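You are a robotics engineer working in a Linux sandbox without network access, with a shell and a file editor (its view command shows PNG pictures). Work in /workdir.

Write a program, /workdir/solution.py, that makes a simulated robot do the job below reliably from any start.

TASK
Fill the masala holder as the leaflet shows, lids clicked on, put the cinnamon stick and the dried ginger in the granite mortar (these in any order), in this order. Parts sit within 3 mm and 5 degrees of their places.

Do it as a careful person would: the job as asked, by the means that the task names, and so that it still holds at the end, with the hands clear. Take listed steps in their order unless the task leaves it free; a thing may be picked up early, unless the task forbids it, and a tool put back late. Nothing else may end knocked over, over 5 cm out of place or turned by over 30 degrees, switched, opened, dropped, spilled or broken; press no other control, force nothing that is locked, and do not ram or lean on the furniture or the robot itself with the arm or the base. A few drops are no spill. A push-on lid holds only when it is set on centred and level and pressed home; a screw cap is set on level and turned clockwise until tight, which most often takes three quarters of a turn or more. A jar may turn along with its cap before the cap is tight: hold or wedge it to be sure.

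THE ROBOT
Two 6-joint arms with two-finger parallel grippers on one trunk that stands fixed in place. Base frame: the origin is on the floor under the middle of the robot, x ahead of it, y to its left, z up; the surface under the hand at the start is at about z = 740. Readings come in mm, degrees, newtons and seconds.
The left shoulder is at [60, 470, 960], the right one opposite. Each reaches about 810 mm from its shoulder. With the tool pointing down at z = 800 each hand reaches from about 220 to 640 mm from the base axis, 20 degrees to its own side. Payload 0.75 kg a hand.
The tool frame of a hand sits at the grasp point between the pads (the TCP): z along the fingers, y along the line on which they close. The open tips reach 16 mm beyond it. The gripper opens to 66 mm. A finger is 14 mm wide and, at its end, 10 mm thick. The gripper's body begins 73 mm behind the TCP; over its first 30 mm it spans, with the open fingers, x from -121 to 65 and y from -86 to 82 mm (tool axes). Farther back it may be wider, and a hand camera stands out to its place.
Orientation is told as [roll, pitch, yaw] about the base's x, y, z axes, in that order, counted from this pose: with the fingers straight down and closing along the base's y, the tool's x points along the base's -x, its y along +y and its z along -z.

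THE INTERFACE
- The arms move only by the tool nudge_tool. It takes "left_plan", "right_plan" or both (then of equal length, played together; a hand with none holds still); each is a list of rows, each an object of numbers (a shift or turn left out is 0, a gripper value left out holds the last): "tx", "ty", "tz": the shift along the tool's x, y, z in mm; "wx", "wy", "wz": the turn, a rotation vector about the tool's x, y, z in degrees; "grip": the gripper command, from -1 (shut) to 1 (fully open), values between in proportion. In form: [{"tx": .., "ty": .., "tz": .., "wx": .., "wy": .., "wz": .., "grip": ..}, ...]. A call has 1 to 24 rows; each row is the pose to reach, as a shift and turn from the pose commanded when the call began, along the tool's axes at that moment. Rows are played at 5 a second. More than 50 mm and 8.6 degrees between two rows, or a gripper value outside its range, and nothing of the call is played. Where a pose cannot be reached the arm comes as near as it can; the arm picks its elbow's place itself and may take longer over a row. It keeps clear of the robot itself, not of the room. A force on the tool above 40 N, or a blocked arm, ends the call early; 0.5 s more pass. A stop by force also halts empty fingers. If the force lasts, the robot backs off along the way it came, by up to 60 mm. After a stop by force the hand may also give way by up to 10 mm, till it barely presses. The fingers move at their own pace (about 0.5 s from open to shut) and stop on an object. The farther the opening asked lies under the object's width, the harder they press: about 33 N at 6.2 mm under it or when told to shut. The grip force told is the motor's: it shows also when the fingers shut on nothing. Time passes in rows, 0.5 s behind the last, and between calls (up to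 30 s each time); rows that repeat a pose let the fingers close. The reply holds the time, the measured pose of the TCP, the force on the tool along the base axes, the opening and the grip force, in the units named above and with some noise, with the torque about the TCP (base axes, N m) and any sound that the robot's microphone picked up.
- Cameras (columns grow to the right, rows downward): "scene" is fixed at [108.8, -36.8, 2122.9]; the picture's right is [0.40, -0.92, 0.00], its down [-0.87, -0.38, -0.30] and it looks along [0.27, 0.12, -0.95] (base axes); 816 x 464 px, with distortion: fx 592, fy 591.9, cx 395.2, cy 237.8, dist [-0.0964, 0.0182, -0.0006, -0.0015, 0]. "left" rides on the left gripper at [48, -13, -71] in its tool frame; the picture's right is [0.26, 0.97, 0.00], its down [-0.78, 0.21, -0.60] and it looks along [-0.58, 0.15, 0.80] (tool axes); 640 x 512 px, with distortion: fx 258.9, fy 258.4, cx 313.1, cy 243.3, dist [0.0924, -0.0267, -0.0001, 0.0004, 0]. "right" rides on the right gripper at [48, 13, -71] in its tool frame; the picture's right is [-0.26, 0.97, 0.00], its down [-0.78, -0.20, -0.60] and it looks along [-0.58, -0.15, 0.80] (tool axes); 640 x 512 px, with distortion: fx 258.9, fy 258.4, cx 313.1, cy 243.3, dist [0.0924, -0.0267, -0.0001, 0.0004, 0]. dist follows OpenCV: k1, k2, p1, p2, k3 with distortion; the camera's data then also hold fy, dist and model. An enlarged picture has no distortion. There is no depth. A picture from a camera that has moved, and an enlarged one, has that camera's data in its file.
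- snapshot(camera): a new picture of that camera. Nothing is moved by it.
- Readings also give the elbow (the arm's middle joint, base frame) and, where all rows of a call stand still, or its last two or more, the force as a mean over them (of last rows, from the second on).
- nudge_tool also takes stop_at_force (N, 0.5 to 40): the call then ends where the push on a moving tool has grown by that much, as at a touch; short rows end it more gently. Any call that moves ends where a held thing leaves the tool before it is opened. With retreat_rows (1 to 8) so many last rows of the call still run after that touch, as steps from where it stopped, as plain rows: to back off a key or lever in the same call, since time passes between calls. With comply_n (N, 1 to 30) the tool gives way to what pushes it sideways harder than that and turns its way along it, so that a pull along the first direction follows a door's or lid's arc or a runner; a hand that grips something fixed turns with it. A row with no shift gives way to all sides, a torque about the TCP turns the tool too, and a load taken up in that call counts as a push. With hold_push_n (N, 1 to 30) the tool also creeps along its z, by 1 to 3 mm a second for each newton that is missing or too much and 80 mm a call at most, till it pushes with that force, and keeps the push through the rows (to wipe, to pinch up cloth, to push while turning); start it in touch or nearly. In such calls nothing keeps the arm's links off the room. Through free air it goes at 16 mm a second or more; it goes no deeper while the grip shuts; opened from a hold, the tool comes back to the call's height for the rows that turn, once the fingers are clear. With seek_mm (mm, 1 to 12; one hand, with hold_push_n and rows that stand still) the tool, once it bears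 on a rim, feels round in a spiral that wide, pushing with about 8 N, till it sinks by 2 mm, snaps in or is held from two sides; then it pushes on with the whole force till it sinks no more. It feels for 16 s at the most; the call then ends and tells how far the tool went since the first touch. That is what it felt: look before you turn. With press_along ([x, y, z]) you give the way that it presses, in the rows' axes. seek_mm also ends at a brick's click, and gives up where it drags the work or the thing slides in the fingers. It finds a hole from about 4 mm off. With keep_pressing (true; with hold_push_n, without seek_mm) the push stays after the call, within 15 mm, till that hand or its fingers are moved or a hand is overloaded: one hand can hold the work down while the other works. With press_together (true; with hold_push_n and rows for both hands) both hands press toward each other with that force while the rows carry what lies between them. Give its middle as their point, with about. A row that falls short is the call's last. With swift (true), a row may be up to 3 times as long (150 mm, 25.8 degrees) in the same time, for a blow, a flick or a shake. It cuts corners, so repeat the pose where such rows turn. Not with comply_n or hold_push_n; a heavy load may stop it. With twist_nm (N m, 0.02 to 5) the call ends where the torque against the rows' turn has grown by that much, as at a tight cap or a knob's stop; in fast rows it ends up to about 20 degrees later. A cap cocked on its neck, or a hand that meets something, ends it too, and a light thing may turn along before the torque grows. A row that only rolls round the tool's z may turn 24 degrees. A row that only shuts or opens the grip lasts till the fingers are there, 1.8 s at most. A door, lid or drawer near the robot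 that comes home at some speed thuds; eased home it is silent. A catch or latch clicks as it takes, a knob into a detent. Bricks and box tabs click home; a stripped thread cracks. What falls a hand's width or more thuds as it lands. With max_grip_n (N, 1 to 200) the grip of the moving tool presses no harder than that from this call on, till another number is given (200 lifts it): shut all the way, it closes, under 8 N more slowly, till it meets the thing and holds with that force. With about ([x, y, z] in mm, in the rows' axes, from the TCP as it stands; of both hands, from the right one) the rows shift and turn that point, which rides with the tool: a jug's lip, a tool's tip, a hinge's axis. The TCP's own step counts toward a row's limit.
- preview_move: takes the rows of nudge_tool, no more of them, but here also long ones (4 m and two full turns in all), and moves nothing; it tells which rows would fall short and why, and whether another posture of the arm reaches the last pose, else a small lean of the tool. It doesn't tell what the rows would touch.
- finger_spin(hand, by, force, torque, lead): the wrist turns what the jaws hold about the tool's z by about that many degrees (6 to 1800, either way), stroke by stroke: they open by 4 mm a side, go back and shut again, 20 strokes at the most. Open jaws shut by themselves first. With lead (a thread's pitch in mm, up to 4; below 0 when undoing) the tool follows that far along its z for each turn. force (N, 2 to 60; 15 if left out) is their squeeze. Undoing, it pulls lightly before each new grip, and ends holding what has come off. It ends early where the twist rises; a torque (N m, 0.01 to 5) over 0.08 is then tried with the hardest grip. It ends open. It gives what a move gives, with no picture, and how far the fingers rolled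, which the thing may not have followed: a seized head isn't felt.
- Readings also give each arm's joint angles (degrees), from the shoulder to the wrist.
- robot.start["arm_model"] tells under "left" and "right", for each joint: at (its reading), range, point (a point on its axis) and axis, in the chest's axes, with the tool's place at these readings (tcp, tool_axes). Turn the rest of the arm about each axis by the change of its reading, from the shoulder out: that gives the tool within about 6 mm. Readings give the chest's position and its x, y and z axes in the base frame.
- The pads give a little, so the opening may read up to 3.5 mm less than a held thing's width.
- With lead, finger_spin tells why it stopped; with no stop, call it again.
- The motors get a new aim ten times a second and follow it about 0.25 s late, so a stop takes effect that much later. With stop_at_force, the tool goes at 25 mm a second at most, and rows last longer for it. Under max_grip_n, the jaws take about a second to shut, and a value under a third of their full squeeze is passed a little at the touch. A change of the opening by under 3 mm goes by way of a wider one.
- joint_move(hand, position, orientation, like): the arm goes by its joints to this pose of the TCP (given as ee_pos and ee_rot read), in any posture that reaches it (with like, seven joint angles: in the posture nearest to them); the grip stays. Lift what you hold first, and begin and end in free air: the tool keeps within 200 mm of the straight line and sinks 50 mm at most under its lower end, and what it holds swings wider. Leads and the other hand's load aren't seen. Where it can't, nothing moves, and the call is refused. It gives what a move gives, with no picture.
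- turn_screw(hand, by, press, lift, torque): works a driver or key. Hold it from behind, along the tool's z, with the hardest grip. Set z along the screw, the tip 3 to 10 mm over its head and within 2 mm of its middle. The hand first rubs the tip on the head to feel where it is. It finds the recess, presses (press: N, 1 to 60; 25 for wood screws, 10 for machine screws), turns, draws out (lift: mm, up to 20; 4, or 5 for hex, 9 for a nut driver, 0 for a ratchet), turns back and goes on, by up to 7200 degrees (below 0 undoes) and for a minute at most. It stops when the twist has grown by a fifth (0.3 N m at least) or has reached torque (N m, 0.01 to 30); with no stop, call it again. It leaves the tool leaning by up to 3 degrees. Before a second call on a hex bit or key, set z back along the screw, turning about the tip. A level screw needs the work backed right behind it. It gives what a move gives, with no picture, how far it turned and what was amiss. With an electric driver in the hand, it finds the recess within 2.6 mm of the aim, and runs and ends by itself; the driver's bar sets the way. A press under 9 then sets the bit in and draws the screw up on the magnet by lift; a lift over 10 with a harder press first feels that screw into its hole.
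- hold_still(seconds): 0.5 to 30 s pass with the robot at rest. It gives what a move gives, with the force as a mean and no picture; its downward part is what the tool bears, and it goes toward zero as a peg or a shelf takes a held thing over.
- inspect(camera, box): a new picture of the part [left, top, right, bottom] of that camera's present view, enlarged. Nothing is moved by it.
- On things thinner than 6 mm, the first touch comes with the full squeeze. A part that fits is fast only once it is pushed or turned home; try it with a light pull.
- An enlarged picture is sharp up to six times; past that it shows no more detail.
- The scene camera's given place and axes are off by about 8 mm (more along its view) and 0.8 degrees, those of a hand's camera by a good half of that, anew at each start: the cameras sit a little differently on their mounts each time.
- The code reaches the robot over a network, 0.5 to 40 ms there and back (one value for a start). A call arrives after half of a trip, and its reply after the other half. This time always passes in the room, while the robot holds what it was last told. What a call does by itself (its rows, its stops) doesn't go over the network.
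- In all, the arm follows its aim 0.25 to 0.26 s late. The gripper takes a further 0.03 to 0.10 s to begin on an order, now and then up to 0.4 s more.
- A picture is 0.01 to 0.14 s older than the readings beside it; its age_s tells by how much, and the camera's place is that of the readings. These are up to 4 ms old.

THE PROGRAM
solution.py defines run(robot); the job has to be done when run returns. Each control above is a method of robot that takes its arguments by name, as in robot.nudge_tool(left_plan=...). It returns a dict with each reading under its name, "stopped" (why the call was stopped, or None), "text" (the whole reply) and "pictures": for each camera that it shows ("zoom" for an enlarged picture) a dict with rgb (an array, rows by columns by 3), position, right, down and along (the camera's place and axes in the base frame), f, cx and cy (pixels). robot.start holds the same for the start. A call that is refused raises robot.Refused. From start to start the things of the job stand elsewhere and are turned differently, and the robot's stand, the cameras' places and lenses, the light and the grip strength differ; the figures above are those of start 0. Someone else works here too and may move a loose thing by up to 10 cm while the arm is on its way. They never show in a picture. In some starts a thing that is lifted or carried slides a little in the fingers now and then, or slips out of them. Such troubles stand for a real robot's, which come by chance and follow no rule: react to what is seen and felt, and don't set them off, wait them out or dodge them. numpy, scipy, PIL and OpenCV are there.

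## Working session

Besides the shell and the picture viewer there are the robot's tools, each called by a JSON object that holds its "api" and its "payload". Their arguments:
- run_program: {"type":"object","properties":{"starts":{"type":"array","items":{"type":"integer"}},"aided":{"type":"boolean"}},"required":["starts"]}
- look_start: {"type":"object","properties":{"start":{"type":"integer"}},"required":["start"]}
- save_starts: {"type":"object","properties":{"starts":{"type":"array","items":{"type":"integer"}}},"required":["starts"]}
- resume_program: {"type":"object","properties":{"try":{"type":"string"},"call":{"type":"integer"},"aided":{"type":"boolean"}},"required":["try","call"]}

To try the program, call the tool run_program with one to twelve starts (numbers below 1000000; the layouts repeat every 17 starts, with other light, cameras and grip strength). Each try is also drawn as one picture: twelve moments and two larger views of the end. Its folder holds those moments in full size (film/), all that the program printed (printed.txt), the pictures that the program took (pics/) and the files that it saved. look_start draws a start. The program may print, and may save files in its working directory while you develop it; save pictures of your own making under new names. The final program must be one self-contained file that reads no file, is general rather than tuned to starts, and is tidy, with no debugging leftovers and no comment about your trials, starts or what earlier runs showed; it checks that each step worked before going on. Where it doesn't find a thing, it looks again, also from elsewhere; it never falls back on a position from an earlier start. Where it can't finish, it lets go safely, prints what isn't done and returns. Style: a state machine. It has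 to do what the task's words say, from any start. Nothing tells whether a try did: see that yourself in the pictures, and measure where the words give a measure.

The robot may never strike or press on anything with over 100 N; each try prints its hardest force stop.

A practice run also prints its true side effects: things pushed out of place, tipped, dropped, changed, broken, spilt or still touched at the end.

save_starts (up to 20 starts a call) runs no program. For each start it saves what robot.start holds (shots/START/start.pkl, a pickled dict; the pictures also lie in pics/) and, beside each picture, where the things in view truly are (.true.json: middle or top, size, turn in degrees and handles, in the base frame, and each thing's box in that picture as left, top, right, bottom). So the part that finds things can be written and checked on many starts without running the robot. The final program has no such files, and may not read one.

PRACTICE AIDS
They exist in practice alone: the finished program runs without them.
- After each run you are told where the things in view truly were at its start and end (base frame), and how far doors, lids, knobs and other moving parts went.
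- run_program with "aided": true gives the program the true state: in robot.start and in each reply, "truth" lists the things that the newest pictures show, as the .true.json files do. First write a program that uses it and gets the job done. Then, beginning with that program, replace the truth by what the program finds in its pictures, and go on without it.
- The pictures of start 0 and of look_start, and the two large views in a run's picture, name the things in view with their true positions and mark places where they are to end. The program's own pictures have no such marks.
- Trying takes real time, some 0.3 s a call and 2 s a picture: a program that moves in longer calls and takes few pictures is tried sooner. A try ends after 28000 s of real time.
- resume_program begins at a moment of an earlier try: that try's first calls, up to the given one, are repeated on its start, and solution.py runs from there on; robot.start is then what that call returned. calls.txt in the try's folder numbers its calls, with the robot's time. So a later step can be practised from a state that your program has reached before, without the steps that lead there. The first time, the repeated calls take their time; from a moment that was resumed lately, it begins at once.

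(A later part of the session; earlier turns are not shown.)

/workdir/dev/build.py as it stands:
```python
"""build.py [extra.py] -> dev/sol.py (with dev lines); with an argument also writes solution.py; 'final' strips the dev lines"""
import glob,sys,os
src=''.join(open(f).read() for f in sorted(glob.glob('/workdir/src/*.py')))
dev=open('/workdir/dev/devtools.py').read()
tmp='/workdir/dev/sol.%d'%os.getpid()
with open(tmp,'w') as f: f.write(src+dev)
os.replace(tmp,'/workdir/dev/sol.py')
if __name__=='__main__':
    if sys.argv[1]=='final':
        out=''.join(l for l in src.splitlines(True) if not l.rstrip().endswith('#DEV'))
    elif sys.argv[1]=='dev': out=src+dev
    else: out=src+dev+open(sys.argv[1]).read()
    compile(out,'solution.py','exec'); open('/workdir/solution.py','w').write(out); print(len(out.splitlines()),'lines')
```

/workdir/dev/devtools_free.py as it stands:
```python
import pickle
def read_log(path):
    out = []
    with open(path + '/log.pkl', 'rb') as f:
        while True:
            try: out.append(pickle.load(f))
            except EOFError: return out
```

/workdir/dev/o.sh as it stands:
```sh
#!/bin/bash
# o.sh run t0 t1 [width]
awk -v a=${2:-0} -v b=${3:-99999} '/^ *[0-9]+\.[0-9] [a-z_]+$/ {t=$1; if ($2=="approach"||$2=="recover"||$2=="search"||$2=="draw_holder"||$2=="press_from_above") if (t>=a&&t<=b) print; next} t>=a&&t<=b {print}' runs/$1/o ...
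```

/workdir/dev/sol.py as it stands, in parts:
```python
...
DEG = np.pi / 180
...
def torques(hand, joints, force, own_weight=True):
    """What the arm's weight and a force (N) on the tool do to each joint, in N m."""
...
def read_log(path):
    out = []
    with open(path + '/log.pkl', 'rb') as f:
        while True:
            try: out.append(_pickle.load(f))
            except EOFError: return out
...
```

```bash
cd /workdir; cat src/00_geometry.py src/20_things.py
```

```text
"""Fill the masala holder as its leaflet shows, then put the cinnamon and the ginger in the mortar.

Lengths are in mm, angles in radians unless a name says otherwise, and poses are 4x4 matrices.
The scene camera finds the things, the hand cameras guide each grasp and each setting down, and
a state machine (class Job) takes the next step from what it sees.
"""
import collections
import contextlib
import copy
import functools
import itertools
import re
from dataclasses import dataclass, replace

import cv2
import numpy as np
from scipy import ndimage
from scipy.spatial.transform import Rotation

cv2.setNumThreads(1)

# ---------------------------------------------------------------- geometry

DEG = np.pi / 180
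UP = np.array([0.0, 0.0, 1.0])


def pose(position=(0, 0, 0), rotation=None):
    matrix = np.eye(4)
    matrix[:3, 3] = position
    if rotation is not None:
        matrix[:3, :3] = rotation
    return matrix


def turn(vector):
    return cv2.Rodrigues(np.asarray(vector, float))[0]


def rot_z(angle):
    c, s = np.cos(angle), np.sin(angle)
    return np.array([[c, -s, 0], [s, c, 0], [0, 0, 1]])


def rot_y(angle):
    c, s = np.cos(angle), np.sin(angle)
    return np.array([[c, 0, s], [0, 1, 0], [-s, 0, c]])


def flat(x, y, z, yaw=0.0):
    return pose((x, y, z), rot_z(yaw))


def inverse(matrix):
    back = matrix[:3, :3].T
    return pose(-back @ matrix[:3, 3], back)


def apply(matrix, points):
    return np.asarray(points, float) @ matrix[:3, :3].T + matrix[:3, 3]


def shifted(matrix, shift):
    moved = np.array(matrix, float)
    moved[..., :3, 3] += shift
    return moved


def step(six):
    """The pose made of a shift and a rotation vector."""
    return pose(six[:3], turn(six[3:]))


def as_step(matrix):
    return np.r_[matrix[:3, 3], Rotation.from_matrix(matrix[:3, :3]).as_rotvec()]


def between(first, second, part):
    swing = as_step(inverse(first) @ second)[3:]
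    return pose(first[:3, 3] + part * (second[:3, 3] - first[:3, 3]), first[:3, :3] @ turn(part * swing))


def unit(vector):
    return vector / np.sqrt((vector * vector).sum(-1, keepdims=True) + 1e-24)


def wrap(angle):
    return (angle + np.pi) % (2 * np.pi) - np.pi


def yaw_of(matrix):
    return np.arctan2(matrix[1, 0], matrix[0, 0])


def lean_of(matrix):
    return np.arccos(np.clip(matrix[2, 2], -1, 1))


def apart(first, second):
    """The level distance between two poses."""
    return float(np.linalg.norm(first[:2, 3] - second[:2, 3]))


def spread(shift, tilt_deg):
    """Six standard deviations from those of a shift and of a turn."""
    return np.r_[np.broadcast_to(shift, 3), np.broadcast_to(tilt_deg, 3) * DEG]


# ---------------------------------------------------------------- the things

TABLE_TOP, BOARD_TOP, HOLDER_TOP = 740.0, 746.0, 766.0
BOARD_SIZE, HOLDER_SIZE = (840.0, 370.0), (340.0, 210.0)

# The holder's frame lies in the middle of its top: x runs from the cloves to the tea, y to the wells.
SPICES = ("clove", "cardamom", "pepper", "tea")
WELLS = dict(zip(SPICES, ((-120, 66), (-40, 66), (40, 66), (120, 66))))
RING_COLOURS = dict(zip(SPICES, ((178, 76, 72), (95, 148, 88), (82, 106, 168), (232, 190, 75))))
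TEAK = (165, 115, 80)
MORTAR_RECESS, PESTLE_SLOT, SCOOP_SLOT = (-85, -46), (75, -22), (75, -74)


def holder_outline():
    outline = (circle((*MORTAR_RECESS, 0), 35.5, DARKER, 4) + rectangle((*PESTLE_SLOT, 0), 101, 32.5, DARKER, 4)
               + rectangle((*SCOOP_SLOT, 0), 95, 29, DARKER, 4))
    for spice, (x, y) in WELLS.items():
        outline += circle((x, y, 0), 28.6, tone(RING_COLOURS[spice]) - tone(TEAK), 4)
        outline += rectangle((x, y - 40, 0), 62, 14, (1, -0.5, -0.4), 4)
    return outline


HOLDER_OUTLINE = holder_outline()
LYING = pose(rotation=rot_y(np.pi / 2))


class Lathed:
    """A shape that is round about an axis, given by (height, radius) corners from end to end.

    Marks are the corners that show as an edge even away from the silhouette, with their change of colour.
    """

    def __init__(self, corners, marks=None, edge=ANY_CHANGE, axis=np.eye(4), spacing=2.5):
        self.heights, self.radii = np.array(corners, float).T
        self.marks, self.edge, self.axis, self.spacing = marks or {}, edge, axis, spacing
        self.facing = unit(np.stack([np.diff(self.heights), -np.diff(self.radii)], 1))
        self.to_axis = inverse(axis)
        self.rings = {index: circle((0, 0, corners[index][0]), corners[index][1], self.marks.get(index, edge), spacing)
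                      for index in range(1, len(corners) - 1)}

    def contains(self, points):
        local = apply(self.to_axis, points)
        return np.hypot(local[..., 0], local[..., 1]) < np.interp(local[..., 2], self.heights, self.radii) - 0.3

    def outline(self, eye):
        eye = apply(self.to_axis, eye)
        parts = []
        for index, ring in self.rings.items():
            sight = np.c_[-ring.across @ eye - self.radii[index], np.full(len(ring.points), eye[2] - self.heights[index])]
            below, above = (sight @ self.facing[index - 1:index + 1].T > 0).T
            inward = unit(self.facing[index - 1:index + 1].sum(0))
            rim = Outline(ring.points, ring.along, ring.across * inward[0] - UP * inward[1], ring.change)
            parts.append(ring[below | above] if index in self.marks else rim[below != above])
        for index, (outward, upward) in enumerate(self.facing):
            reach = outward * np.hypot(eye[0], eye[1])
            offset = outward * self.radii[index] - upward * (eye[2] - self.heights[index])
            if abs(offset) < reach:
                for side in (1, -1):
                    out = rot_z(np.arctan2(eye[1], eye[0]) + side * np.arccos(offset / reach))[:, 0]
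                    first, last = (out * self.radii[k] + UP * self.heights[k] for k in (index, index + 1))
                    parts.append(line(first, last, -out * outward - UP * upward, self.edge, self.spacing))
        return joined(parts).moved(self.axis)


def rounded_rectangle(centre, length, width, radius, change=ANY_CHANGE):
    outline = rectangle(centre, length, width, change, 2.5, radius)
    bend = circle(centre, radius, change, 2.5)
    bend.points = bend.points - np.sign(bend.across) * [length / 2 - radius, width / 2 - radius, 0]
    return outline + bend[np.abs(bend.across[:, :2]).min(1) > 0.05]


class Scoop:
    """The scoop stands on z = 0 with its bowl toward -x."""

    handle = Lathed([(-5, 0), (-5, 7.8), (42.3, 7.8), (44.5, 5), (44.5, 0)], axis=shifted(LYING, (0, 0, 10.7)))
    hollow = rounded_rectangle(np.array([-25, 0, 18]), 34.7, 20.5, 8, DARKER)
    rim = rounded_rectangle(np.array([-25, 0, 17]), 40, 26, 9)
    foot = rounded_rectangle(np.array([-25, 0, 4.5]), 39.5, 25.5, 9)

    def contains(self, points):
        bowl = (np.abs(points - [-25, 0, 8.5]) < [17.5, 11, 8]).all(-1)
        return bowl | self.handle.contains(points)

    def outline(self, eye):
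        far = self.rim[((eye - self.rim.points) * self.rim.across).sum(1) > 0]
        near = self.foot[((eye - self.foot.points) * self.foot.across).sum(1) < 0]
        handle = self.handle.outline(eye)
        return self.hollow + far + near + handle[handle.points[:, 0] > -3]


class Topped:
    """A shape whose sides take on the colour of what is around it, so that only its top is used."""

    def __init__(self, top, corners):
        self.top, self.contains = top, Lathed(corners).contains

    def outline(self, eye):
        return self.top


def patch(centre, length, width):
    return np.stack(np.meshgrid(np.arange(-length / 2, length / 2 + 0.1), np.arange(-width / 2, width / 2 + 0.1), 0),
                    -1).reshape(-1, 3) + centre


@dataclass
class Kind:
    """What all things of one kind share. Their frame lies in the middle of the underside."""
    shape: object
    size: tuple
    pivot: float
    face: np.ndarray
    least_support: float
    mass: float = 0.03
    close_up: object = None

    @property
    def near(self):
        """The shape as a hand's camera sees it."""
        return self.close_up or self.shape

    @property
    def round(self):
        return self.size[0] == self.size[1]

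    def footprint(self, inset=0.0):
        length, width = self.size[0] - 2 * inset, self.size[1] - 2 * inset
        if self.round:
            return circle((0, 0, 0), length / 2).points
        return np.array([(-1, -1, 0), (1, -1, 0), (1, 1, 0), (-1, 1, 0)]) * (length / 2, width / 2, 0)

    def corners(self):
        return np.vstack([self.footprint(), self.footprint() + UP * self.size[2]])


def lying(corners, radius, edge=ANY_CHANGE, marks=None):
    return Lathed(corners, marks, edge, shifted(LYING, UP * radius), 2)


# A tin that lies on its side is a kind of its own, with its mouth toward +x.
RIGHTED = pose(26 * UP) @ inverse(shifted(LYING, 22 * UP))
KINDS = {
    "tin": Kind(Lathed([(1, 0), (1, 22), (38.5, 22), (52, 22), (52, 20.8), (52, 0)], {2: ANY_CHANGE, 4: DARKER}),
                (44, 44, 52), 52, patch((0, 0, 48), 22, 22), 0.4, 0.06),
    "fallen": Kind(lying([(-25, 0), (-25, 22), (12.5, 22), (26, 22), (26, 0)], 22, marks={2: ANY_CHANGE}),
                   (52, 44, 44), 22, patch((-7, 0, 42), 26, 16), 0.5, 0.06),
    "lid": Kind(Topped(circle((0, 0, 14.7), 25.1, np.add(GREYER, (0.12, 0, 0)), 2), [(0, 0), (0, 26), (13, 26), (14.5, 0)]),
                (52, 52, 15), 14.7, patch((0, 0, 15), 26, 26), 0.6),
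    "mortar": Kind(Topped(circle((0, 0, 54), 44.3, GREYER) + circle((0, 0, 54), 35, DARKER),
                          [(0, 0), (0, 34), (14, 34), (25, 42), (33, 45.5), (52, 44), (53, 0)]),
                   (91, 91, 54), 54, circle((0, 0, 54), 40).points, 0.45, 0.5,
                   Lathed([(0, 0), (0.5, 34.4), (17.2, 34.4), (17.5, 37.1), (21, 42.2), (34.4, 45.5), (52.9, 45.4),
                           (53.9, 44.4), (53.901, 34.9), (53.902, 0)], {8: DARKER})),
    "pestle": Kind(lying([(-48, 0), (-47, 8), (-44, 14.5), (-15, 14.5), (32, 12), (39, 14.3), (45, 14.3), (47.3, 7),
                          (48, 0)], 14.5, GREYER), (96, 29, 29), 14.5, patch((0, 0, 27), 80, 14), 0.35, 0.15),
    "scoop": Kind(Scoop(), (90, 26, 18), 14, patch((20, 0, 17), 40, 8), 0.5),
    "cinnamon": Kind(lying([(-21, 0), (-21, 7.3), (21, 7.3), (21, 0)], 7.4), (42, 15, 15), 7.4, patch((0, 0, 14), 28, 8), 0.5),
    "ginger": Kind(lying([(-21.5, 0), (-17, 5), (-10, 8), (9, 8.7), (15, 6.5), (20, 2.5), (20.5, 0)], 8.5),
                   (44, 18, 17), 8.5, patch((0, 0, 15), 26, 8), 0.45),
}

# Each thing's face: its three tones less those of the teak and its unevenness, with how much they vary.
LOOKS = {
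    "clove": ((-0.46, -0.03, -0.40, 0.22), (0.15, 0.08, 0.10, 0.06)),
    "cardamom": ((-0.09, -0.56, 0.22, 0.24), (0.15, 0.08, 0.10, 0.06)),
    "pepper": ((-1.00, -0.39, -0.51, 0.16), (0.15, 0.08, 0.10, 0.06)),
    "tea": ((-0.69, -0.19, -0.33, 0.05), (0.15, 0.08, 0.10, 0.06)),
    "fallen clove": ((-0.3, 1.15, -0.1, 0.2), (0.3, 0.2, 0.2, 0.2)),
    "fallen cardamom": ((-0.25, -1.15, 0.7, 0.2), (0.3, 0.2, 0.2, 0.2)),
    "fallen pepper": ((-0.2, -1.15, -1.35, 0.2), (0.3, 0.2, 0.2, 0.2)),
    "fallen tea": ((0.2, -0.05, 1.6, 0.2), (0.3, 0.2, 0.25, 0.2)),
    "lid": ((0.31, -0.55, -0.50, 0.01), (0.25, 0.12, 0.12, 0.03)),
    "mortar": ((0.36, -0.58, -0.52, 0.10), (0.15, 0.08, 0.08, 0.04)),
    "pestle": ((0.15, -0.57, -0.50, 0.20), (0.15, 0.08, 0.08, 0.04)),
    "scoop": ((0.36, -0.25, 0.01, 0.06), (0.15, 0.20, 0.13, 0.05)),
    "cinnamon": ((-0.10, 0.17, 0.05, 0.05), (0.15, 0.07, 0.10, 0.04)),
    "ginger": ((0.36, -0.36, 0.04, 0.05), (0.15, 0.15, 0.11, 0.04)),
}


def look_of(kind_name, name):
    return np.array(LOOKS["fallen " * (kind_name == "fallen") + name])


@dataclass(eq=False)
class Thing:
    name: str
    pose: np.ndarray
    fallen: bool = False
    seen_by_hand: bool = False
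    measured: bool = False

    @property
    def kind_name(self):
        return "fallen" if self.fallen else "tin" if self.name in SPICES else self.name

    @property
    def title(self):
        return self.name + " tin" * (self.name in SPICES)

    @property
    def kind(self):
        return KINDS[self.kind_name]

    def pivot(self):
        return self.pose @ pose(UP * self.kind.pivot)


SIGHT_STEPS = np.array([1.5, 3, 5, 8, 12, 16, 21, 26, 32, 38, 45, 52, 60, 70, 80, 90, 102, 115, 130])


def unhidden(outline, eye, solids):
    """The part of an outline that none of the solids, each a (shape, pose), hides from the eye."""
    way = eye - outline.points
    distance = np.linalg.norm(way, axis=1)[:, None]
    lengths = np.hstack([np.minimum(SIGHT_STEPS, distance), np.maximum(distance - np.arange(30, 110, 7), 1.5)])
    rays = outline.points[:, None] + lengths[..., None] * unit(way)[:, None]
    free = np.ones(len(way), bool)
    for shape, where in solids:
        free &= ~shape.contains(apply(inverse(where), rays)).any(1)
    return outline[free]


def outliner(shape, picture, solids=()):
    """A function that gives what this picture would show of the shape's outline at any pose."""
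    eye = picture.camera[:3, 3]

    def outline_at(where):
        outline = shape.outline(apply(inverse(where), eye)).moved(where)
        return unhidden(outline, eye, [(shape, where), *solids])

    return outline_at


class Fingers:
    """The two wedge-shaped fingers in the tool's frame, a little enlarged."""

    def __init__(self, opening):
        self.half = opening / 2

    def contains(self, points):
        back = 17 - points[..., 2]
        out = np.abs(points[..., 1]) - self.half
        return (back > 0) & (np.abs(points[..., 0]) < 6 + 0.33 * back) & (out > 0.3) & (out < 2 + 0.45 * back)
```

```bash
cd /workdir; cat > /tmp/q2.py <<'EOF'
import glob,sys
from rs import *
import sol
rows=[]
for d in sorted(glob.glob('runs/01[3-7]_start*')):
    load=0
    try: L=list(read_log(d))
    except Exception as ex: print(d,ex); continue
    for e in L:
        if e['what']=='miss':
            j=e['joints']; 
            t=sol.torques(e['hand'],j,-9.81*e['load']*sol.UP)
            rows.append((d,e['time'],e['hand'],e['load'],t[1],t[2],e['direction'][1],e['miss'][1]/DEG,e['dz'][2],e['free'],j[1]/DEG,j[2]/DEG))
print(len(rows))
R=[r for r in rows if r[3]>0.3]
for r in sorted(R,key=lambda r:r[4]): print('%s %.0f %s load %.2f T2 %.2f T3 %.2f dir %d miss2 %.2f dz %.1f free %s q2 %.0f q3 %.0f'%r)
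R=[r for r in rows if r[3]<0.3 and r[6]<0]
print()
for r in sorted(R,key=lambda r:-r[4])[:25]: print('%s %.0f %s load %.2f T2 %.2f T3 %.2f dir %d miss2 %.2f dz %.1f free %s q2 %.0f q3 %.0f'%r)
EOF
./py /tmp/q2.py | sed 's/runs\///'
```

```text
1022
017_start30 455 right load 0.50 T2 11.60 T3 5.08 dir 1 miss2 0.41 dz 4.0 free True q2 34 q3 85
017_start30 457 right load 0.50 T2 11.70 T3 4.86 dir 1 miss2 0.11 dz 2.4 free False q2 37 q3 86
017_start3 546 right load 0.50 T2 14.97 T3 6.43 dir 1 miss2 0.78 dz 8.6 free True q2 58 q3 41
017_start3 549 right load 0.50 T2 14.98 T3 6.36 dir 1 miss2 0.22 dz 5.8 free True q2 59 q3 43
017_start46 539 right load 0.50 T2 14.99 T3 6.32 dir 1 miss2 0.98 dz 7.8 free True q2 60 q3 35
017_start3 557 right load 0.50 T2 15.00 T3 6.29 dir 1 miss2 0.07 dz 2.7 free False q2 61 q3 44
017_start36 470 right load 0.50 T2 15.13 T3 6.59 dir 1 miss2 0.32 dz 8.6 free True q2 58 q3 42
017_start36 473 right load 0.50 T2 15.16 T3 6.50 dir 1 miss2 0.10 dz 2.8 free True q2 60 q3 44
017_start46 543 right load 0.50 T2 15.19 T3 6.22 dir 1 miss2 0.31 dz 3.2 free True q2 67 q3 24
017_start46 548 right load 0.50 T2 15.20 T3 6.21 dir 1 miss2 0.29 dz 3.9 free False q2 68 q3 26
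017_start36 481 right load 0.50 T2 15.21 T3 6.47 dir 1 miss2 0.25 dz 6.3 free False q2 62 q3 44
017_start40 547 right load 0.50 T2 15.28 T3 6.65 dir 1 miss2 1.01 dz 8.6 free True q2 59 q3 41
017_start40 549 right load 0.50 T2 15.39 T3 6.59 dir 1 miss2 0.25 dz 4.1 free True q2 63 q3 39
017_start34 486 right load 0.50 T2 15.39 T3 6.74 dir 1 miss2 0.90 dz 7.2 free True q2 60 q3 43
017_start40 554 right load 0.50 T2 15.42 T3 6.55 dir 1 miss2 0.43 dz 6.9 free False q2 65 q3 39
017_start34 520 right load 0.50 T2 15.44 T3 6.64 dir -1 miss2 -0.11 dz 4.5 free False q2 63 q3 27
017_start34 497 right load 0.50 T2 15.46 T3 6.80 dir -1 miss2 -0.88 dz -0.8 free False q2 60 q3 38
017_start34 515 right load 0.50 T2 15.46 T3 6.72 dir -1 miss2 -0.25 dz 7.6 free False q2 62 q3 30
017_start34 502 right load 0.50 T2 15.46 T3 6.82 dir -1 miss2 -0.46 dz 19.1 free False q2 60 q3 33
017_start34 510 right load 0.50 T2 15.47 T3 6.79 dir -1 miss2 -0.35 dz 4.9 free False q2 60 q3 31
017_start34 491 right load 0.50 T2 15.51 T3 6.87 dir -1 miss2 -0.55 dz -2.7 free False q2 59 q3 36

017_start39 553 left load 0.03 T2 12.09 T3 4.76 dir -1 miss2 0.14 dz -0.3 free True q2 60 q3 31
017_start39 357 left load 0.03 T2 12.09 T3 4.75 dir -1 miss2 0.06 dz 0.6 free True q2 60 q3 31
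017_start30 134 left load 0.06 T2 12.04 T3 4.76 dir -1 miss2 0.01 dz 0.1 free True q2 57 q3 49
017_start39 651 left load 0.03 T2 11.94 T3 4.76 dir -1 miss2 0.09 dz -0.6 free True q2 57 q3 39
017_start39 601 left load 0.03 T2 11.93 T3 4.76 dir -1 miss2 0.15 dz -0.4 free True q2 57 q3 39
017_start39 507 left load 0.03 T2 11.93 T3 4.78 dir -1 miss2 -0.45 dz 1.1 free False q2 56 q3 37
017_start39 604 left load 0.03 T2 11.92 T3 4.78 dir -1 miss2 0.03 dz 0.4 free False q2 56 q3 37
017_start39 701 left load 0.03 T2 11.92 T3 4.76 dir -1 miss2 0.30 dz -0.8 free True q2 57 q3 40
017_start39 504 left load 0.03 T2 11.92 T3 4.76 dir -1 miss2 0.24 dz -0.8 free True q2 56 q3 40
017_start39 458 left load 0.03 T2 11.91 T3 4.77 dir -1 miss2 -0.39 dz 0.4 free False q2 56 q3 38
017_start39 408 left load 0.03 T2 11.90 T3 4.77 dir -1 miss2 -0.34 dz 0.1 free False q2 56 q3 38
017_start39 653 left load 0.03 T2 11.90 T3 4.78 dir -1 miss2 0.35 dz 4.0 free False q2 56 q3 38
017_start34 333 left load 0.03 T2 11.90 T3 4.50 dir -1 miss2 0.12 dz 2.5 free False q2 62 q3 38
017_start39 406 left load 0.03 T2 11.90 T3 4.75 dir -1 miss2 0.23 dz -0.3 free True q2 56 q3 40
017_start39 456 left load 0.03 T2 11.89 T3 4.75 dir -1 miss2 0.35 dz -0.3 free True q2 56 q3 41
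017_start40 558 right load 0.00 T2 11.87 T3 4.57 dir -1 miss2 -0.37 dz -0.2 free False q2 61 q3 37
017_start40 208 left load 0.00 T2 11.85 T3 4.50 dir -1 miss2 -0.66 dz -0.9 free False q2 63 q3 35
017_start40 168 right load 0.00 T2 11.82 T3 4.54 dir -1 miss2 0.28 dz 1.8 free False q2 61 q3 41
017_start36 211 left load 0.00 T2 11.79 T3 4.49 dir -1 miss2 -0.34 dz -1.7 free False q2 61 q3 38
017_start34 341 left load 0.00 T2 11.74 T3 4.45 dir -1 miss2 -1.04 dz -3.0 free False q2 61 q3 30
017_start40 364 left load 0.00 T2 11.71 T3 4.53 dir -1 miss2 -0.49 dz -2.1 free False q2 59 q3 48
017_start30 356 left load 0.00 T2 11.71 T3 4.54 dir -1 miss2 0.00 dz -2.3 free False q2 59 q3 42
017_start39 710 left load 0.00 T2 11.70 T3 4.63 dir -1 miss2 1.63 dz 19.7 free False q2 56 q3 42
017_start30 501 left load 0.00 T2 11.70 T3 4.61 dir -1 miss2 1.55 dz 18.8 free False q2 57 q3 45
017_start36 485 right load 0.00 T2 11.69 T3 4.54 dir -1 miss2 -0.06 dz 0.9 free False q2 58 q3 42
```

```bash
cd /workdir; dev/o.sh 017_start39 255 520 170
```

```text
 clove left to clove tin in its well tilt 8 effort 0.9
 260.6 approach
 found [ 1.48 -2.61 -0.31] lean 12.4 (11.4) yaw -0.0 support 0.85 0.81 142
 found [0.3 0.01 0.09] lean 12.5 (12.4) yaw -0.0 support 0.76 0.71 126
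 at [ 0.32 -0. 0.28] dz -0.3 q2 41.0 q5 47.3
 width 42.9 26.4
 in hand [-0.13 -1.52 0.62 -0.41 0.53 -0.02] support 0.82 122 width 42.9
 holder [ 0.89 -0.31 -0.08 -0.08 0.1 0.08] support 0.98 114
 trimmed [-0.2 -0.4 18.7] 0.2 [0.5, -0.5, -0.1] []
 entered [-0.6 -0.5 4.4] 0.3 [0.9, 0.4, 1.0] []
 down [-0.3 -0.3 -0.9] 0.2 [0.8, 0.5, 5.6] []
 check [ 1.47 -0.19 -1.65] lean 1.3 yaw 60.9 support 0.77 128 holder 0.99 114 []
 103 holder [495.32 74.92] -89.6 mor(452,-170,746/0) lid(608,413,746/0) lid(371,455,746/0) lid(503,514,743/6) lid(716,374,740/0) pes(570,-206,746/0) sco(407,-280,746/
 lid left to lid on the pepper tin tilt 24 effort 3.0
 296.9 approach
 found [ 0.43 -1.64 -0.05] lean 0.1 (0.0) yaw -0.0 support 0.99 0.97 77
 found [-0.14 -0.04 -0.11] lean 0.0 (0.1) yaw 0.0 support 0.88 0.79 69
 at [ 0.17 -0.66 -0.78] dz 0.6 q2 41.5 q5 25.7
 width 50.7 25.9
 in hand [ 1.38 -1.51 -0.31 -0.09 -1.25 -0.01] support 0.85 61 width 50.7
 holder [ 0.15 -1.77 -0.74 -0.09 -0.02 0.06] support 0.99 93
 tin [ 1.02 -0.93 -0.22] support 0.79 100
 trimmed [ 0.3 0.3 16.3] 0.1 [-5.1, 4.5, 0.2] []
 entered [ 0.3 -0.5 6.2] 0.1 [-3.4, 2.1, 0.7] []
 down [ 0.3 -0.2 -0.3] 0.1 [0.4, 0.2, 2.2] []
 press [ 0.4 -0.35 -1.76] [1.3, -1.3, 10.4] ['snap']
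 check [-0.84 -1.31 0.36] lean 1.4 yaw 48.7 support 0.97 76 holder 0.99 94 ['snap']
 117 holder [495.33 74.9 ] -89.7 mor(452,-170,746/0) lid(371,455,746/0) lid(716,374,740/0) lid(503,514,743/7) pes(570,-206,746/0) sco(407,-280,746/0) cin(342,-155,746
 lid left to lid on the tea tin tilt 39 effort 6.5
 332.6 approach
 found [-1.25 -2.03 0.27] lean 0.1 (0.0) yaw -0.0 support 0.98 0.97 57
 found [ 0.33 -0.41 -1.24] lean 0.3 (0.1) yaw 0.0 support 0.97 0.94 76
 at [ 0.11 -0.04 -0.35] dz 0.2 q2 57.1 q5 23.7
 width 50.2 25.9
 in hand [ 1.68 -1.93 -0.04 -0. -0.38 0. ] support 0.94 67 width 50.3
 holder [-0.84 -2.35 -1.08 -0.03 0.03 -0.09] support 1.00 18
 holder [0. 0. 0. 0. 0. 0.] support 0.00 0
SETBACK Setback('the holder is not where it was') 
 357.4 recover
 in hand [-0.18 0.11 -0.01 -0.36 -0.44 -0.06] support 0.84 59 width 50.3
 down [0.17 0.52 0.11] [-4.1, 0.4, 2.2]
 132 holder [495.33 74.91] -89.7 mor(452,-170,746/0) lid(717,374,740/0) lid(371,455,746/0) lid(503,514,743/7) pes(570,-206,746/0) sco(407,-280,746/0) cin(342,-155,746
 lid left to lid on the tea tin tilt 42 effort 6.5
 380.5 approach
 found [-1.19 -1.5 0.21] lean 0.1 (0.0) yaw -0.0 support 1.00 1.00 53
 found [ 0.74 -0.72 -0.83] lean 0.4 (0.1) yaw 0.0 support 0.99 0.97 77
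 at [ 0.31 0.28 -0.75] dz 0.3 q2 56.6 q5 20.6
 width 50.3 26.4
 in hand [ 1.28 -1.64 0.1 0.71 -0.32 0.13] support 0.64 46 width 50.3
 holder [-0.5 -2.22 -0.97 -0.03 0.03 -0.12] support 1.00 14
 holder [0. 0. 0. 0. 0. 0.] support 0.00 0
SETBACK Setback('the holder is not where it was') 
 405.9 recover
 in hand [ 0.02 -0.21 -0.44 -0.52 0.44 -0.09] support 0.81 57 width 50.3
 down [ 0.17 -0.19 -0.24] [-0.6, -0.1, 1.5]
 147 holder [495.33 74.91] -89.7 mor(452,-170,746/0) lid(371,455,746/0) lid(503,514,743/6) lid(716,375,740/0) pes(570,-206,746/0) sco(407,-280,746/0) cin(342,-155,746
 lid left to lid on the tea tin tilt 42 effort 6.5
 429.7 approach
 found [-0.54 -0.96 0.43] lean 0.1 (0.0) yaw 0.0 support 0.98 0.97 52
 found [ 0.26 -0.3 -0.92] lean 0.5 (0.1) yaw 0.0 support 1.00 1.00 78
 at [ 0.34 1.08 -0.74] dz 0.3 q2 58.8 q5 29.8
 width 50.4 26.5
 in hand [ 1.4 -1.46 -0.54 0.68 -0.55 0.12] support 0.64 46 width 50.4
 holder [-1.2 -2.15 -1.41 -0.03 0.05 -0.35] support 0.90 9
 holder [0. 0. 0. 0. 0. 0.] support 0.00 0
SETBACK Setback('the holder is not where it was') 
 455.6 recover
 in hand [ 0.48 -0.43 -0.04 -0.58 -0.85 -0.1 ] support 0.84 59 width 50.4
 down [ 0.81 0.61 -0.34] [-4.2, 0.8, 2.9]
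 162 holder [495.33 74.9 ] -89.7 mor(452,-170,746/0) lid(371,455,746/0) lid(503,514,743/7) lid(716,378,740/0) pes(570,-206,746/0) sco(407,-280,746/0) cin(342,-155,746
 lid left to lid on the tea tin tilt 42 effort 6.5
 479.1 approach
 found [-0.48 -1.14 0.34] lean 0.1 (0.0) yaw 0.0 support 1.00 1.00 54
 found [ 0.11 -0.09 -1.08] lean 0.5 (0.1) yaw 0.0 support 0.99 0.97 77
 at [-0.56 -0.4 -0.05] dz 0.4 q2 59.0 q5 30.0
 width 50.6 26.2
 in hand [ 1.27 -1.58 0.13 0.86 -0.23 0.16] support 0.61 44 width 50.6
 holder [-1.1 -2.08 -0.86 -0.02 0.03 -0.35] support 1.00 9
 holder [0. 0. 0. 0. 0. 0.] support 0.00 0
SETBACK Setback('the holder is not where it was') 
 504.5 recover
 in hand [ 0.05 -0.32 -0.17 -0.72 -0.27 -0.13] support 0.84 59 width 50.6
 down [ 0.87 0.45 -0.3 ] [-4.6, 0.5, 1.9]
```

```bash
cd /workdir; dev/o.sh 017_start41 0 900 200 | grep -v "trimmed\|entered\| width\|in hand\| at \|found" | head -50
```

```text
 10 holder [486.64 -78.14] -90.0 mor(468,-345,746/0) clo(639,45,746/0) car(351,142,746/0) tea(699,-174,740/0) pep(358,321,746/0) lid(654,327,745/8) lid(719,172,740/0) lid(479,323,746/0) lid(427,237
 left 7 worst 3.3 offsets [-0.55 -0.54 0.41 -0.46 0.19 -0.66] base [10.87 -0.91 1.41] mount [ 4.81 -0.59 -4.04]
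 right 7 worst 4.0 offsets [-0.21 -1.14 0.47 4.98 -0.89 1.1 ] base [ 9.95 -16.57 4.13] mount [-1.91 3.54 9.61]
 34 holder [486.63 -78.14] -90.0 mor(468,-345,746/0) clo(639,45,746/0) car(351,142,746/0) pep(358,321,746/0) lid(654,327,745/8) lid(719,172,740/0) lid(479,323,746/0) lid(427,237,746/0) pes(560,-365
 114.7 search
 cardamom right to cardamom tin in its well tilt 35 effort 4.0
 145.5 approach
 wider 7.5 0.64 92 from 0.48 77
 holder [-4.28 -1.81 -0.01 -0.44 0.06 0.01] support 0.77 102
 feel [0. 0.] [ 0.6 1.5 11.3] 0.6 [-2.2, -1.8, 5.2] []
 feel [0. 0.] [ 0.4 1.2 11.2] 0.6 [1.3, 0.7, 7.7] []
 feel [0.35 1.25] [ 0.4 1.2 11.2] 0.6 [1.3, 0.7, 7.7] []
 feel [-0.91 0.93] [-1.3 -0.8 11.1] 1.5 [-0.4, -0.7, 8.1] []
 feel [-1.26 -0.33] [-0.9 -0.3 10.9] 1.3 [1.3, 0.6, 9.5] []
 feel [-0.35 -1.25] [-0.2 0.1 11. ] 0.8 [1.6, 1.1, 10.7] []
 feel [ 0.91 -0.93] [-0.2 -0.2 11.3] 1.2 [-0.6, 1.6, 9.1] []
 feel [1.26 0.33] [ 0.4 -0.2 11.5] 1.5 [-2.8, -0.8, 5.2] []
 feel [-2.23 1.34] [-0. -0.3 11.1] 0.9 [0.7, 0.4, 5.1] []
 feel [-2.27 -1.26] [-1.6 -1.3 10.7] 1.8 [2.0, 0.6, 10.9] []
 feel [-0.05 -2.6 ] [-2. -2.1 10.8] 1.7 [-1.8, -1.2, 6.9] []
 feel [ 2.23 -1.34] [ 1.2 -1.8 11.2] 1.5 [0.2, -0.4, 7.7] []
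 feel [2.27 1.26] [ 2.6 0.2 11.5] 0.7 [-2.8, -3.0, 5.7] []
 feel [0.05 2.6 ] [ 1.2 1.8 11.1] 1.1 [1.0, -1.7, 5.7] []
 feel [-2.61 -3.03] [-3.2 -1.3 10.8] 2.2 [2.2, 1.6, 10.4] []
 feel [ 1.31 -3.78] [-2.9 -1.4 11.2] 1.7 [-1.5, 1.1, 9.9] []
 feel [ 3.93 -0.75] [ 4.6 -2.3 11. ] 2.8 [-1.2, 0.3, 4.9] []
 feel [2.61 3.03] [ 5.6 0.4 10.2] 0.6 [0.0, -1.0, 2.0] []
 feel [-1.31 3.78] [ 3.6 1. 10. ] 1.8 [3.5, -0.4, 4.4] []
 feel [-3.93 0.75] [-7.2 0.8 4.9] 5.2 [3.5, 1.1, 1.3] []
 check [1.67 1.77 1.35] lean 4.5 yaw 129.1 support 0.27 46 holder 0.18 22 []
 54 holder [475.07 -79.79] -88.7 mor(468,-345,746/0) clo(639,45,746/0) pep(358,321,746/0) lid(654,327,745/8) lid(719,172,740/0) lid(479,323,746/0) lid(427,237,746/0) pes(560,-365,746/0) sco(329,-28
 clove left to clove tin in its well tilt 42 effort 6.2
 207.8 approach
 wider 7.5 0.89 81 from 0.25 36
 holder [ 0.87 -0.75 3.05 -0.53 0.12 -0.05] support 0.98 292
 down [1.4 0.2 1.8] 0.6 [-4.1, 3.3, 0.9] []
 check [ 0.08 1.51 -1.26] lean 0.4 yaw 16.9 support 0.69 112 holder 0.97 271 []
 68 holder [475.07 -79.79] -88.7 mor(468,-345,746/0) pep(358,321,746/0) lid(654,327,745/8) lid(719,172,740/0) lid(479,323,746/0) lid(427,237,746/0) pes(560,-365,746/0) sco(329,-289,746/0) cin(323,-
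 pepper left to None tilt 0 effort 4.9
 248.4 approach
 down [-0.56 1.05 -0.01] [-1.5, 2.2, 3.1]
 81 holder [475.07 -79.79] -88.7 mor(468,-345,746/0) pep(314,-4,746/0) lid(654,327,745/8) lid(719,172,740/0) lid(479,323,746/0) lid(427,237,746/0) pes(560,-365,746/0) sco(329,-289,746/0) cin(323,-9
 pepper right to pepper tin in its well tilt 8 effort 1.3
 280.1 approach
 wider 7.5 0.70 100 from 0.27 40
 holder [-3.92 -0.79 -0.06 0.02 -0.15 0.05] support 0.91 159
 down [ 1.1 -0.3 -1. ] 0.2 [-3.8, -3.7, 0.6] []
 check [ 0.55 1.07 -1.5 ] lean 0.6 yaw 124.8 support 0.73 123 holder 0.87 153 []
 95 holder [475.07 -79.8 ] -88.7 mor(468,-345,746/0) lid(654,327,745/8) lid(719,172,740/0) lid(479,323,746/0) lid(427,237,746/0) pes(560,-365,746/0) sco(329,-289,746/0) cin(323,-90,746/0) gin(320,-
SETBACK Setback('no way is seen to get the tea tin in its well') 
```

```bash
cd /workdir; cat src/30_survey.py
```

```text
# ---------------------------------------------------------------- the survey from above

AREA = ((205.0, 835.0), (-595.0, 665.0))
GRAIN = 0.7


def zoom_boxes(scene):
    """Boxes of the scene picture whose enlargements cover the work area."""
    (x0, x1), (y0, y1) = AREA
    grid = np.stack(np.meshgrid(np.arange(x0, x1 + 1, 10), np.arange(y0, y1 + 1, 10), BOARD_TOP), -1)
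    pixels = scene.project(grid.reshape(-1, 3))
    pixels = pixels[scene.inside(pixels, 0)]
    width = 16 * round(scene.focal[0] * 0.42 / 16)
    size = np.array([width, width * 9 // 16])
    limit = np.array(scene.rgb.shape[1::-1]) - size

    def corners(values, length):
        count = int(np.ceil(np.ptp(values) / (length - 8)))
        return np.linspace(values.min(), values.max() - length, count)

    boxes = []
    for top in corners(pixels[:, 1], size[1]):
        band = pixels[(pixels[:, 1] >= top) & (pixels[:, 1] <= top + size[1])]
        for left in corners(band[:, 0], size[0]):
            corner = np.clip([left, top], 0, limit).astype(int)
            boxes.append([int(value) for value in (*corner, *(corner + size))])
    return boxes


def stitch(tiles):
    """Join pictures that were taken from one point into one that looks straight down from there."""
    (x0, x1), (y0, y1) = AREA
    size = (round((y1 - y0) / GRAIN), round((x1 - x0) / GRAIN))
    eye = tiles[0].camera[:3, 3]
    camera = pose(eye, [[0, -1, 0], [-1, 0, 0], [0, 0, -1]])
    focal, centre = (eye[2] - BOARD_TOP) / GRAIN, ((y1 - eye[1]) / GRAIN, (x1 - eye[0]) / GRAIN)
    rgb = np.zeros((size[1], size[0], 3), np.uint8)
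    lens = np.array([[focal, 0, centre[0]], [0, focal, centre[1]], [0, 0, 1]])
    for tile in tiles:
        tile_lens = np.array([[tile.focal[0], 0, tile.centre[0]], [0, tile.focal[1], tile.centre[1]], [0, 0, 1]])
        warp = lens @ camera[:3, :3].T @ tile.camera[:3, :3] @ np.linalg.inv(tile_lens)
        straight = cv2.undistort(tile.rgb, tile_lens, tile.distortion) if tile.distortion.any() else tile.rgb
        cv2.warpPerspective(straight, warp, size, rgb, cv2.INTER_LINEAR, cv2.BORDER_TRANSPARENT)
    return Picture(rgb, (focal, focal), centre, camera)


def scan(top, outline, height, yaws, shrink):
    """Slide a level outline over the top view; gives the best score and its yaw at each cell."""
    maps = top.edge_maps(shrink)
    origin = top.ground(np.array(top.rgb.shape[1::-1]) / 2, height)
    scale = top.focal[0] / (top.camera[2, 3] - height) / shrink
    pad = int(np.linalg.norm(outline.points, axis=1).max() * 1.15 * scale) + 2
    padded = np.pad(maps, ((0, 0), (pad, pad), (pad, pad))).astype(np.uint16)
    rows, columns = maps.shape[1:]
    best, best_yaw = np.zeros((rows, columns), np.uint16), np.zeros((rows, columns), np.float32)
    for yaw in yaws:
        pixels, normals = draw(top, outline.moved(inverse(top.camera) @ flat(*origin, yaw)))
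        cells = np.clip(np.round((pixels - top.project(origin)) / shrink), -pad, pad).astype(int) + pad
        total = np.zeros_like(best)
        for (column, row), index in zip(cells, direction_bins(normals)):
            total += padded[index, row:row + rows, column:column + columns]
        best_yaw[total > best] = yaw
        np.maximum(best, total, out=best)
    return best / np.float32(255 * len(outline.points)), best_yaw


def likely_poses(top, outline, height, yaws, shrink, count, gap, weights=1):
    """The poses at which a level outline scores best, at least gap apart."""
    scores, best_yaw = scan(top, outline, height, yaws, shrink)
    scores *= weights
    for _ in range(count):
        row, column = np.unravel_index(scores.argmax(), scores.shape)
        pixel = (np.array([column, row]) + 0.5) * shrink - 0.5
        yield flat(*top.ground(pixel, height), best_yaw[row, column])
        cv2.circle(scores, (int(column), int(row)), int(gap / GRAIN / shrink), 0, -1)


BOARD_OUTLINE = rectangle(np.zeros(3), *BOARD_SIZE, (0.4, -0.9, -0.2), 12)
NAMES = {"mortar": ["mortar"], "tin": SPICES, "fallen": SPICES, "lid": ["lid"] * 4, "pestle": ["pestle"],
         "scoop": ["scoop"], "cinnamon": ["cinnamon"], "ginger": ["ginger"]}
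CELL = 2.0


def levelled(where, height):
    return flat(where[0, 3], where[1, 3], height, yaw_of(where))


def within(where, size, points, inset=0.0):
    return (np.abs(apply(inverse(where), points)[..., :2]) < np.array(size) / 2 - inset).all(-1)


def teak_tone(picture, holder):
    """The colour of the holder's bare wood; other colours are judged against it."""
    pixels = picture.project(apply(holder, patch((0, 12, 0), 320, 4)))
    return np.median(tone(picture.sample(pixels[picture.inside(pixels)])), 0)


def unlikeness(look, kind_name, name):
    usual, vary = look_of(kind_name, name)
    return np.linalg.norm((look - usual) / vary, axis=-1)


class World:
    """What the scene camera knows: the board, the holder, the loose things and what else is in the way."""

    def __init__(self):
        self.correction = self.holder = self.first_holder = self.board = self.clutter = self.top = self.teak = None
        self.things, self.placed, self.posts, self.not_there = [], [], [], []

    def named(self, name):
        return [thing for thing in self.things if thing.name == name]

    def take_in(self, top):
        """Take in a new top view of the scene camera; tells whether the holder is in it."""
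        self.top = top
        if self.correction is not None:
            top.camera = self.correction @ top.camera
        if not self.find_holder():
            return False
        self.teak = teak_tone(top, self.holder)
        if self.board is None:
            self.first_holder = self.holder
            self.find_board()
        return True

    def update(self, done, checked):
        """Find the loose things, and give those of the seats that are indeed filled.

        A seat that has been checked before counts as filled unless its thing is clearly seen elsewhere.
        """
        lidded = [seat.pose[0, 3] for seat in done if seat.name == "lid"]
        shown = [seat for seat in done if seat.kind_name == "tin" and seat.pose[0, 3] in lidded or self.shows(seat)]
        filled = [seat for seat in done if seat in shown or seat in checked]
        note('    not shown', [(seat.title, seat in checked) for seat in done if seat not in shown]) if len(shown) < len(done) else 0  #DEV
        self.placed = [seat.thing(self.holder) for seat in filled]
        former, self.things = self.things, []
        for kind_name in NAMES:
            self.find_things(kind_name, filled, former)
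        for seat in [seat for seat in filled if seat not in shown]:
            others = [other for other in filled if other is not seat]
            if any(self.find_things(kind_name, others, [], 0.6) for kind_name in NAMES if seat.name in NAMES[kind_name]):
                filled = others
        if self.clutter is None:
            self.find_clutter()
            self.posts = [pestle.pose @ flat(x, y, 0) for pestle in self.named("pestle") for x in (-25, 25) for y in (-19, 19)]
        return filled

    def add_from(self, top, teak, done):
        """Look for the missing things in a top view of a hand's camera."""
        self.top, self.teak = top, teak
        for kind_name in NAMES:
            for thing in self.find_things(kind_name, done, [], 0.4):
                thing.seen_by_hand = True

    def shows(self, seat):
        """Whether a seat's thing is seen in it; a spice in the mortar is told by its colour."""
        where = self.holder @ seat.pose
        if seat.depth:
            thing, sure = self.examine(seat.kind_name, where, seated=True)
            note('      shows', seat.title, thing.name, '%.2f' % sure, (inverse(where) @ thing.pose)[:2, 3]) if sure < 0.3 or apart(thing.pose, where) > 3 else 0  #DEV
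            return sure > 0 and thing.name == seat.name and apart(thing.pose, where) < 7
        inside = patch((0, 0, 0), 64, 64)
        colours = self.tones(apply(where, inside[np.linalg.norm(inside, axis=1) < 32])) - self.teak
        look, vary = look_of(seat.name, seat.name)[:, 1:3]
        note('      shows', seat.title, (np.abs(colours[:, 1:] - look) < 0.1 + vary).all(1).sum())  #DEV
        return (np.abs(colours[:, 1:] - look) < 0.1 + vary).all(1).sum() > 130

    def tones(self, points):
        return tone(self.top.sample(self.top.project(points)))

    def find_holder(self):
        top, first = self.top, self.correction is None
        sigma = spread((10, 10, 25), (0.8, 0.8, 3)) if first else spread((10, 10, 0.01), (0.001, 0.001, 3))
        for swing in (180,) if first else (10, 180):
            yaws = np.arange(-swing, swing + 1, 2) * DEG + (0 if first else yaw_of(self.holder))
            guesses = [self.holder] * (not first) + list(likely_poses(top, HOLDER_OUTLINE[::4], HOLDER_TOP, yaws, 4, 3, 6))
            fit = max((fit_outline(top, HOLDER_OUTLINE.moved, guess, guess, sigma, reaches=(8, 6, 4, 3, 2, 2))
                       for guess in guesses), key=lambda each: each.strength)
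            if fit.support > 0.45:
                break
        else:
            return False
        if first:
            eye, normal = top.camera[:3, 3], fit.pose[:3, 2]
            upright = pose(eye) @ pose(rotation=turn(np.cross(normal, UP))) @ pose(-eye)
            self.correction = shifted(upright, UP * (HOLDER_TOP - (upright @ fit.pose)[2, 3]))
            top.camera, fit.pose = self.correction @ top.camera, self.correction @ fit.pose
        self.holder = levelled(fit.pose, HOLDER_TOP)
        return True

    def find_board(self):
        guesses = likely_poses(self.top, BOARD_OUTLINE, BOARD_TOP, np.arange(-115, -65, 0.6) * DEG, 4, 6, 5)
        fits = [fit_outline(self.top, BOARD_OUTLINE.moved, guess, guess, spread((10, 10, 0.01), (0.001, 0.001, 1)),
                            reaches=(14, 8, 4, 3)) for guess in guesses]
        self.board = max(fits, key=lambda fit: fit.strength).pose

    def surface(self, points):
        """The height of what lies under these points: table, board or holder."""
        heights = np.where(within(self.board, BOARD_SIZE, points), BOARD_TOP, TABLE_TOP)
        return np.where(within(self.holder, HOLDER_SIZE, points), HOLDER_TOP, heights)

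    def rest(self, kind, where):
        """Move a thing along the camera's line of sight until it rests on what is under it."""
        sight = self.top.camera[:3, 3] - where[:3, 3]
        on_tin = shifted(where, sight * (HOLDER_TOP + 34 - where[2, 3]) / sight[2])
        if kind is KINDS["lid"] and any(thing.kind_name == "tin" and apart(thing.pose, on_tin) < 18 for thing in self.placed):
            return on_tin
        for _ in range(2):
            if lean_of(where) < 4 * DEG:
                rise = self.surface(where[:3, 3]) - where[2, 3]
            else:
                underside = apply(where, kind.footprint(2))
                rise = (self.surface(underside) - underside[:, 2]).max()
            where = shifted(where, sight * rise / sight[2])
        return where

    def leanings(self, where):
        """The ways in which a round thing may lean where it stands, as turns about the world's axes."""
        local = apply(inverse(self.board), where[:3, 3])
        turns = [np.zeros(3)]
        if within(self.holder, HOLDER_SIZE, where[:3, 3], -30):
            turns += [rot_z(angle)[:, 0] * 14 * DEG for angle in np.arange(6) * np.pi / 3]
        for axis in (0, 1):
            if -8 < abs(local[axis]) - BOARD_SIZE[axis] / 2 < 38:
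                turns.append(np.cross(UP, self.board[:3, axis]) * np.sign(local[axis]) * 11 * DEG)
        return turns

    def examine(self, kind_name, guess, seated=False):
        """Fit a thing of this kind near the guess; gives it with a measure of how sure that is (0 if not at all)."""
        kind = KINDS[kind_name]
        outline_at = outliner(kind.shape, self.top)
        guess = guess if seated else self.rest(kind, guess)
        frame = pose(apply(guess, UP * kind.pivot))
        if kind.round:
            turns = [np.zeros(3)] if seated else self.leanings(guess)
            sigma = spread((3, 3, 0.01), (5, 5, 0.001) if len(turns) > 1 else 0.001)
        else:
            turns, sigma = [np.zeros(3), np.pi * UP], spread((3, 3, 0.01), (0.001, 0.001, 6))
        fit = max((fit_outline(self.top, outline_at, frame @ pose(rotation=turn(swing)) @ inverse(frame) @ guess, frame,
                               sigma, reaches=(5, 3, 2, 2)) for swing in turns), key=lambda each: each.strength)
        where = fit.pose if seated else self.rest(kind, fit.pose)
        face = self.tones(apply(where, kind.face))
        look = np.r_[np.median(face, 0) - self.teak, face[:, 0].std()]
        unlike, name = min((unlikeness(look, kind_name, name), name) for name in NAMES[kind_name])
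        plausible = fit.support > kind.least_support * (0.7 if seated else 1) and unlike < 4.3
        sure = plausible * (fit.support + fit.weakest) / 2 / (1 + (unlike / 4) ** 2)
        keep(what='examine', name=name, kind=kind_name, seated=seated, support=fit.support, weakest=fit.weakest, unlike=unlike, look=look, pose=where) if seated or SPY else 0  #DEV
        sure *= 0.6 ** sum(thing.name == name and apart(thing.pose, where) < 8 for thing in self.not_there if not seated)
        return Thing(name, where, kind_name == "fallen"), sure

    def taken(self, thing, others):
        """Whether a thing's middle lies, in the picture, on a well's or on another thing; a lid may lie on a tin."""
        pixel = self.top.project(thing.pivot()[:3, 3])
        on_holder = apply(inverse(self.holder), self.top.ground(pixel, HOLDER_TOP))[:2]
        if thing.kind.round and np.linalg.norm(on_holder - list(WELLS.values()), axis=1).min() < 4:
            return True
        for other in others:
            if thing.name == "lid" and other.kind_name == "tin" and other in self.placed:
                continue
            local = apply(inverse(other.pose), self.top.ground(pixel, other.pivot()[2, 3]))[:2] / other.kind.size[:2]
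            if (np.hypot(*local) if other.kind.round else np.abs(local).max()) < 0.5:
                return True
        return False

    def likeness(self, kind_name, names):
        """For each cell of half the top view's size, how much it looks like the face of one of these (0..1)."""
        tones = tone(self.top.smooth)
        mean = cv2.blur(tones, (11, 11))
        uneven = np.sqrt(np.maximum(cv2.blur(tones[..., 0] ** 2, (11, 11)) - mean[..., 0] ** 2, 0))
        look = np.dstack([mean - self.teak, uneven])[1::2, 1::2]
        return 1 / (1 + np.min([unlikeness(look, kind_name, name) for name in names], 0) ** 2 / 40)

    def find_things(self, kind_name, done, former, least=0.22):
        """Add and give the missing things of a kind; they are first looked for where they were before."""
        kind = KINDS[kind_name]
        wanted = collections.Counter(NAMES[kind_name]) - collections.Counter(each.name for each in done + self.things)
        former = [thing for thing in former if thing.kind_name == kind_name and thing.name in wanted]

        def choose(sightings):
            chosen = []
            for thing, sure in sorted(sightings, key=lambda each: -each[1]):
                if (sure >= least and sum(other.name == thing.name for other in chosen) < wanted[thing.name]
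                        and not self.taken(thing, self.things + chosen + self.placed) and not self.cluttered(thing.pose)):
                    chosen.append(thing)
            return chosen

        sightings = [self.examine(kind_name, levelled(thing.pose, thing.pose[2, 3]) if not kind.round else
                                  pose(thing.pivot()[:3, 3] - UP * kind.pivot))
                     for thing in former]
        if len(choose([each for each in sightings if each[1] > kind.least_support])) < sum(wanted.values()):
            template = kind.shape.outline(UP * 1e5).moved(pose(-UP * kind.pivot))
            template = template[::1 + len(template.points) // 60]
            yaws = [0] if kind.round else np.arange(0, 360, 7.5) * DEG
            weights = 1 if kind.round else self.likeness(kind_name, wanted)
            guesses = likely_poses(self.top, template, BOARD_TOP + kind.pivot, yaws, 2, 18, 14, weights)
            sightings += [self.examine(kind_name, shifted(guess, -UP * kind.pivot)) for guess in guesses]
        found = choose(sightings + [(thing, 0.55) for thing in former if thing.seen_by_hand])
        self.things += found
        return found

    def clutter_at(self, points):
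        cells = np.round((points[:, :2] - np.array(AREA)[:, 0]) / CELL).astype(int)
        return self.clutter[tuple(np.clip(cells, 0, np.array(self.clutter.shape) - 1).T)]

    def cluttered(self, where):
        return self.clutter is not None and self.clutter_at(where[None, :3, 3])[0] > 0

    def grid(self):
        (x0, x1), (y0, y1) = AREA
        return np.stack(np.broadcast_arrays(np.arange(x0, x1, CELL)[:, None], np.arange(y0, y1, CELL), TABLE_TOP), -1)

    def find_clutter(self):
        """Whatever stands behind the board, such as the leaflet, is taken to rise steeply from its foot."""
        grid = self.grid()
        tones = self.tones(grid) - self.teak
        behind = apply(inverse(self.board), grid)[..., 1] > BOARD_SIZE[1] / 2 + 20
        odd = behind & ~within(self.holder, HOLDER_SIZE, grid, -12) & ((tones[..., 1] < -0.35) | (np.abs(tones[..., 2]) > 0.45))
        for thing in self.things:
            odd &= np.linalg.norm(grid - self.top.ground(self.top.project(thing.pivot()[:3, 3]), TABLE_TOP), axis=-1) > 30
        odd = ndimage.binary_opening(np.pad(odd, 20, "edge"), iterations=2)
        odd = ndimage.binary_fill_holes(ndimage.binary_closing(np.pad(odd, 20, "edge"), iterations=12))[20:-20, 20:-20]
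        depth = ndimage.distance_transform_edt(odd)[20:-20, 20:-20] * CELL
        self.clutter = np.where(depth > 0, TABLE_TOP + np.minimum(15 + 3 * depth, 270), 0)
```

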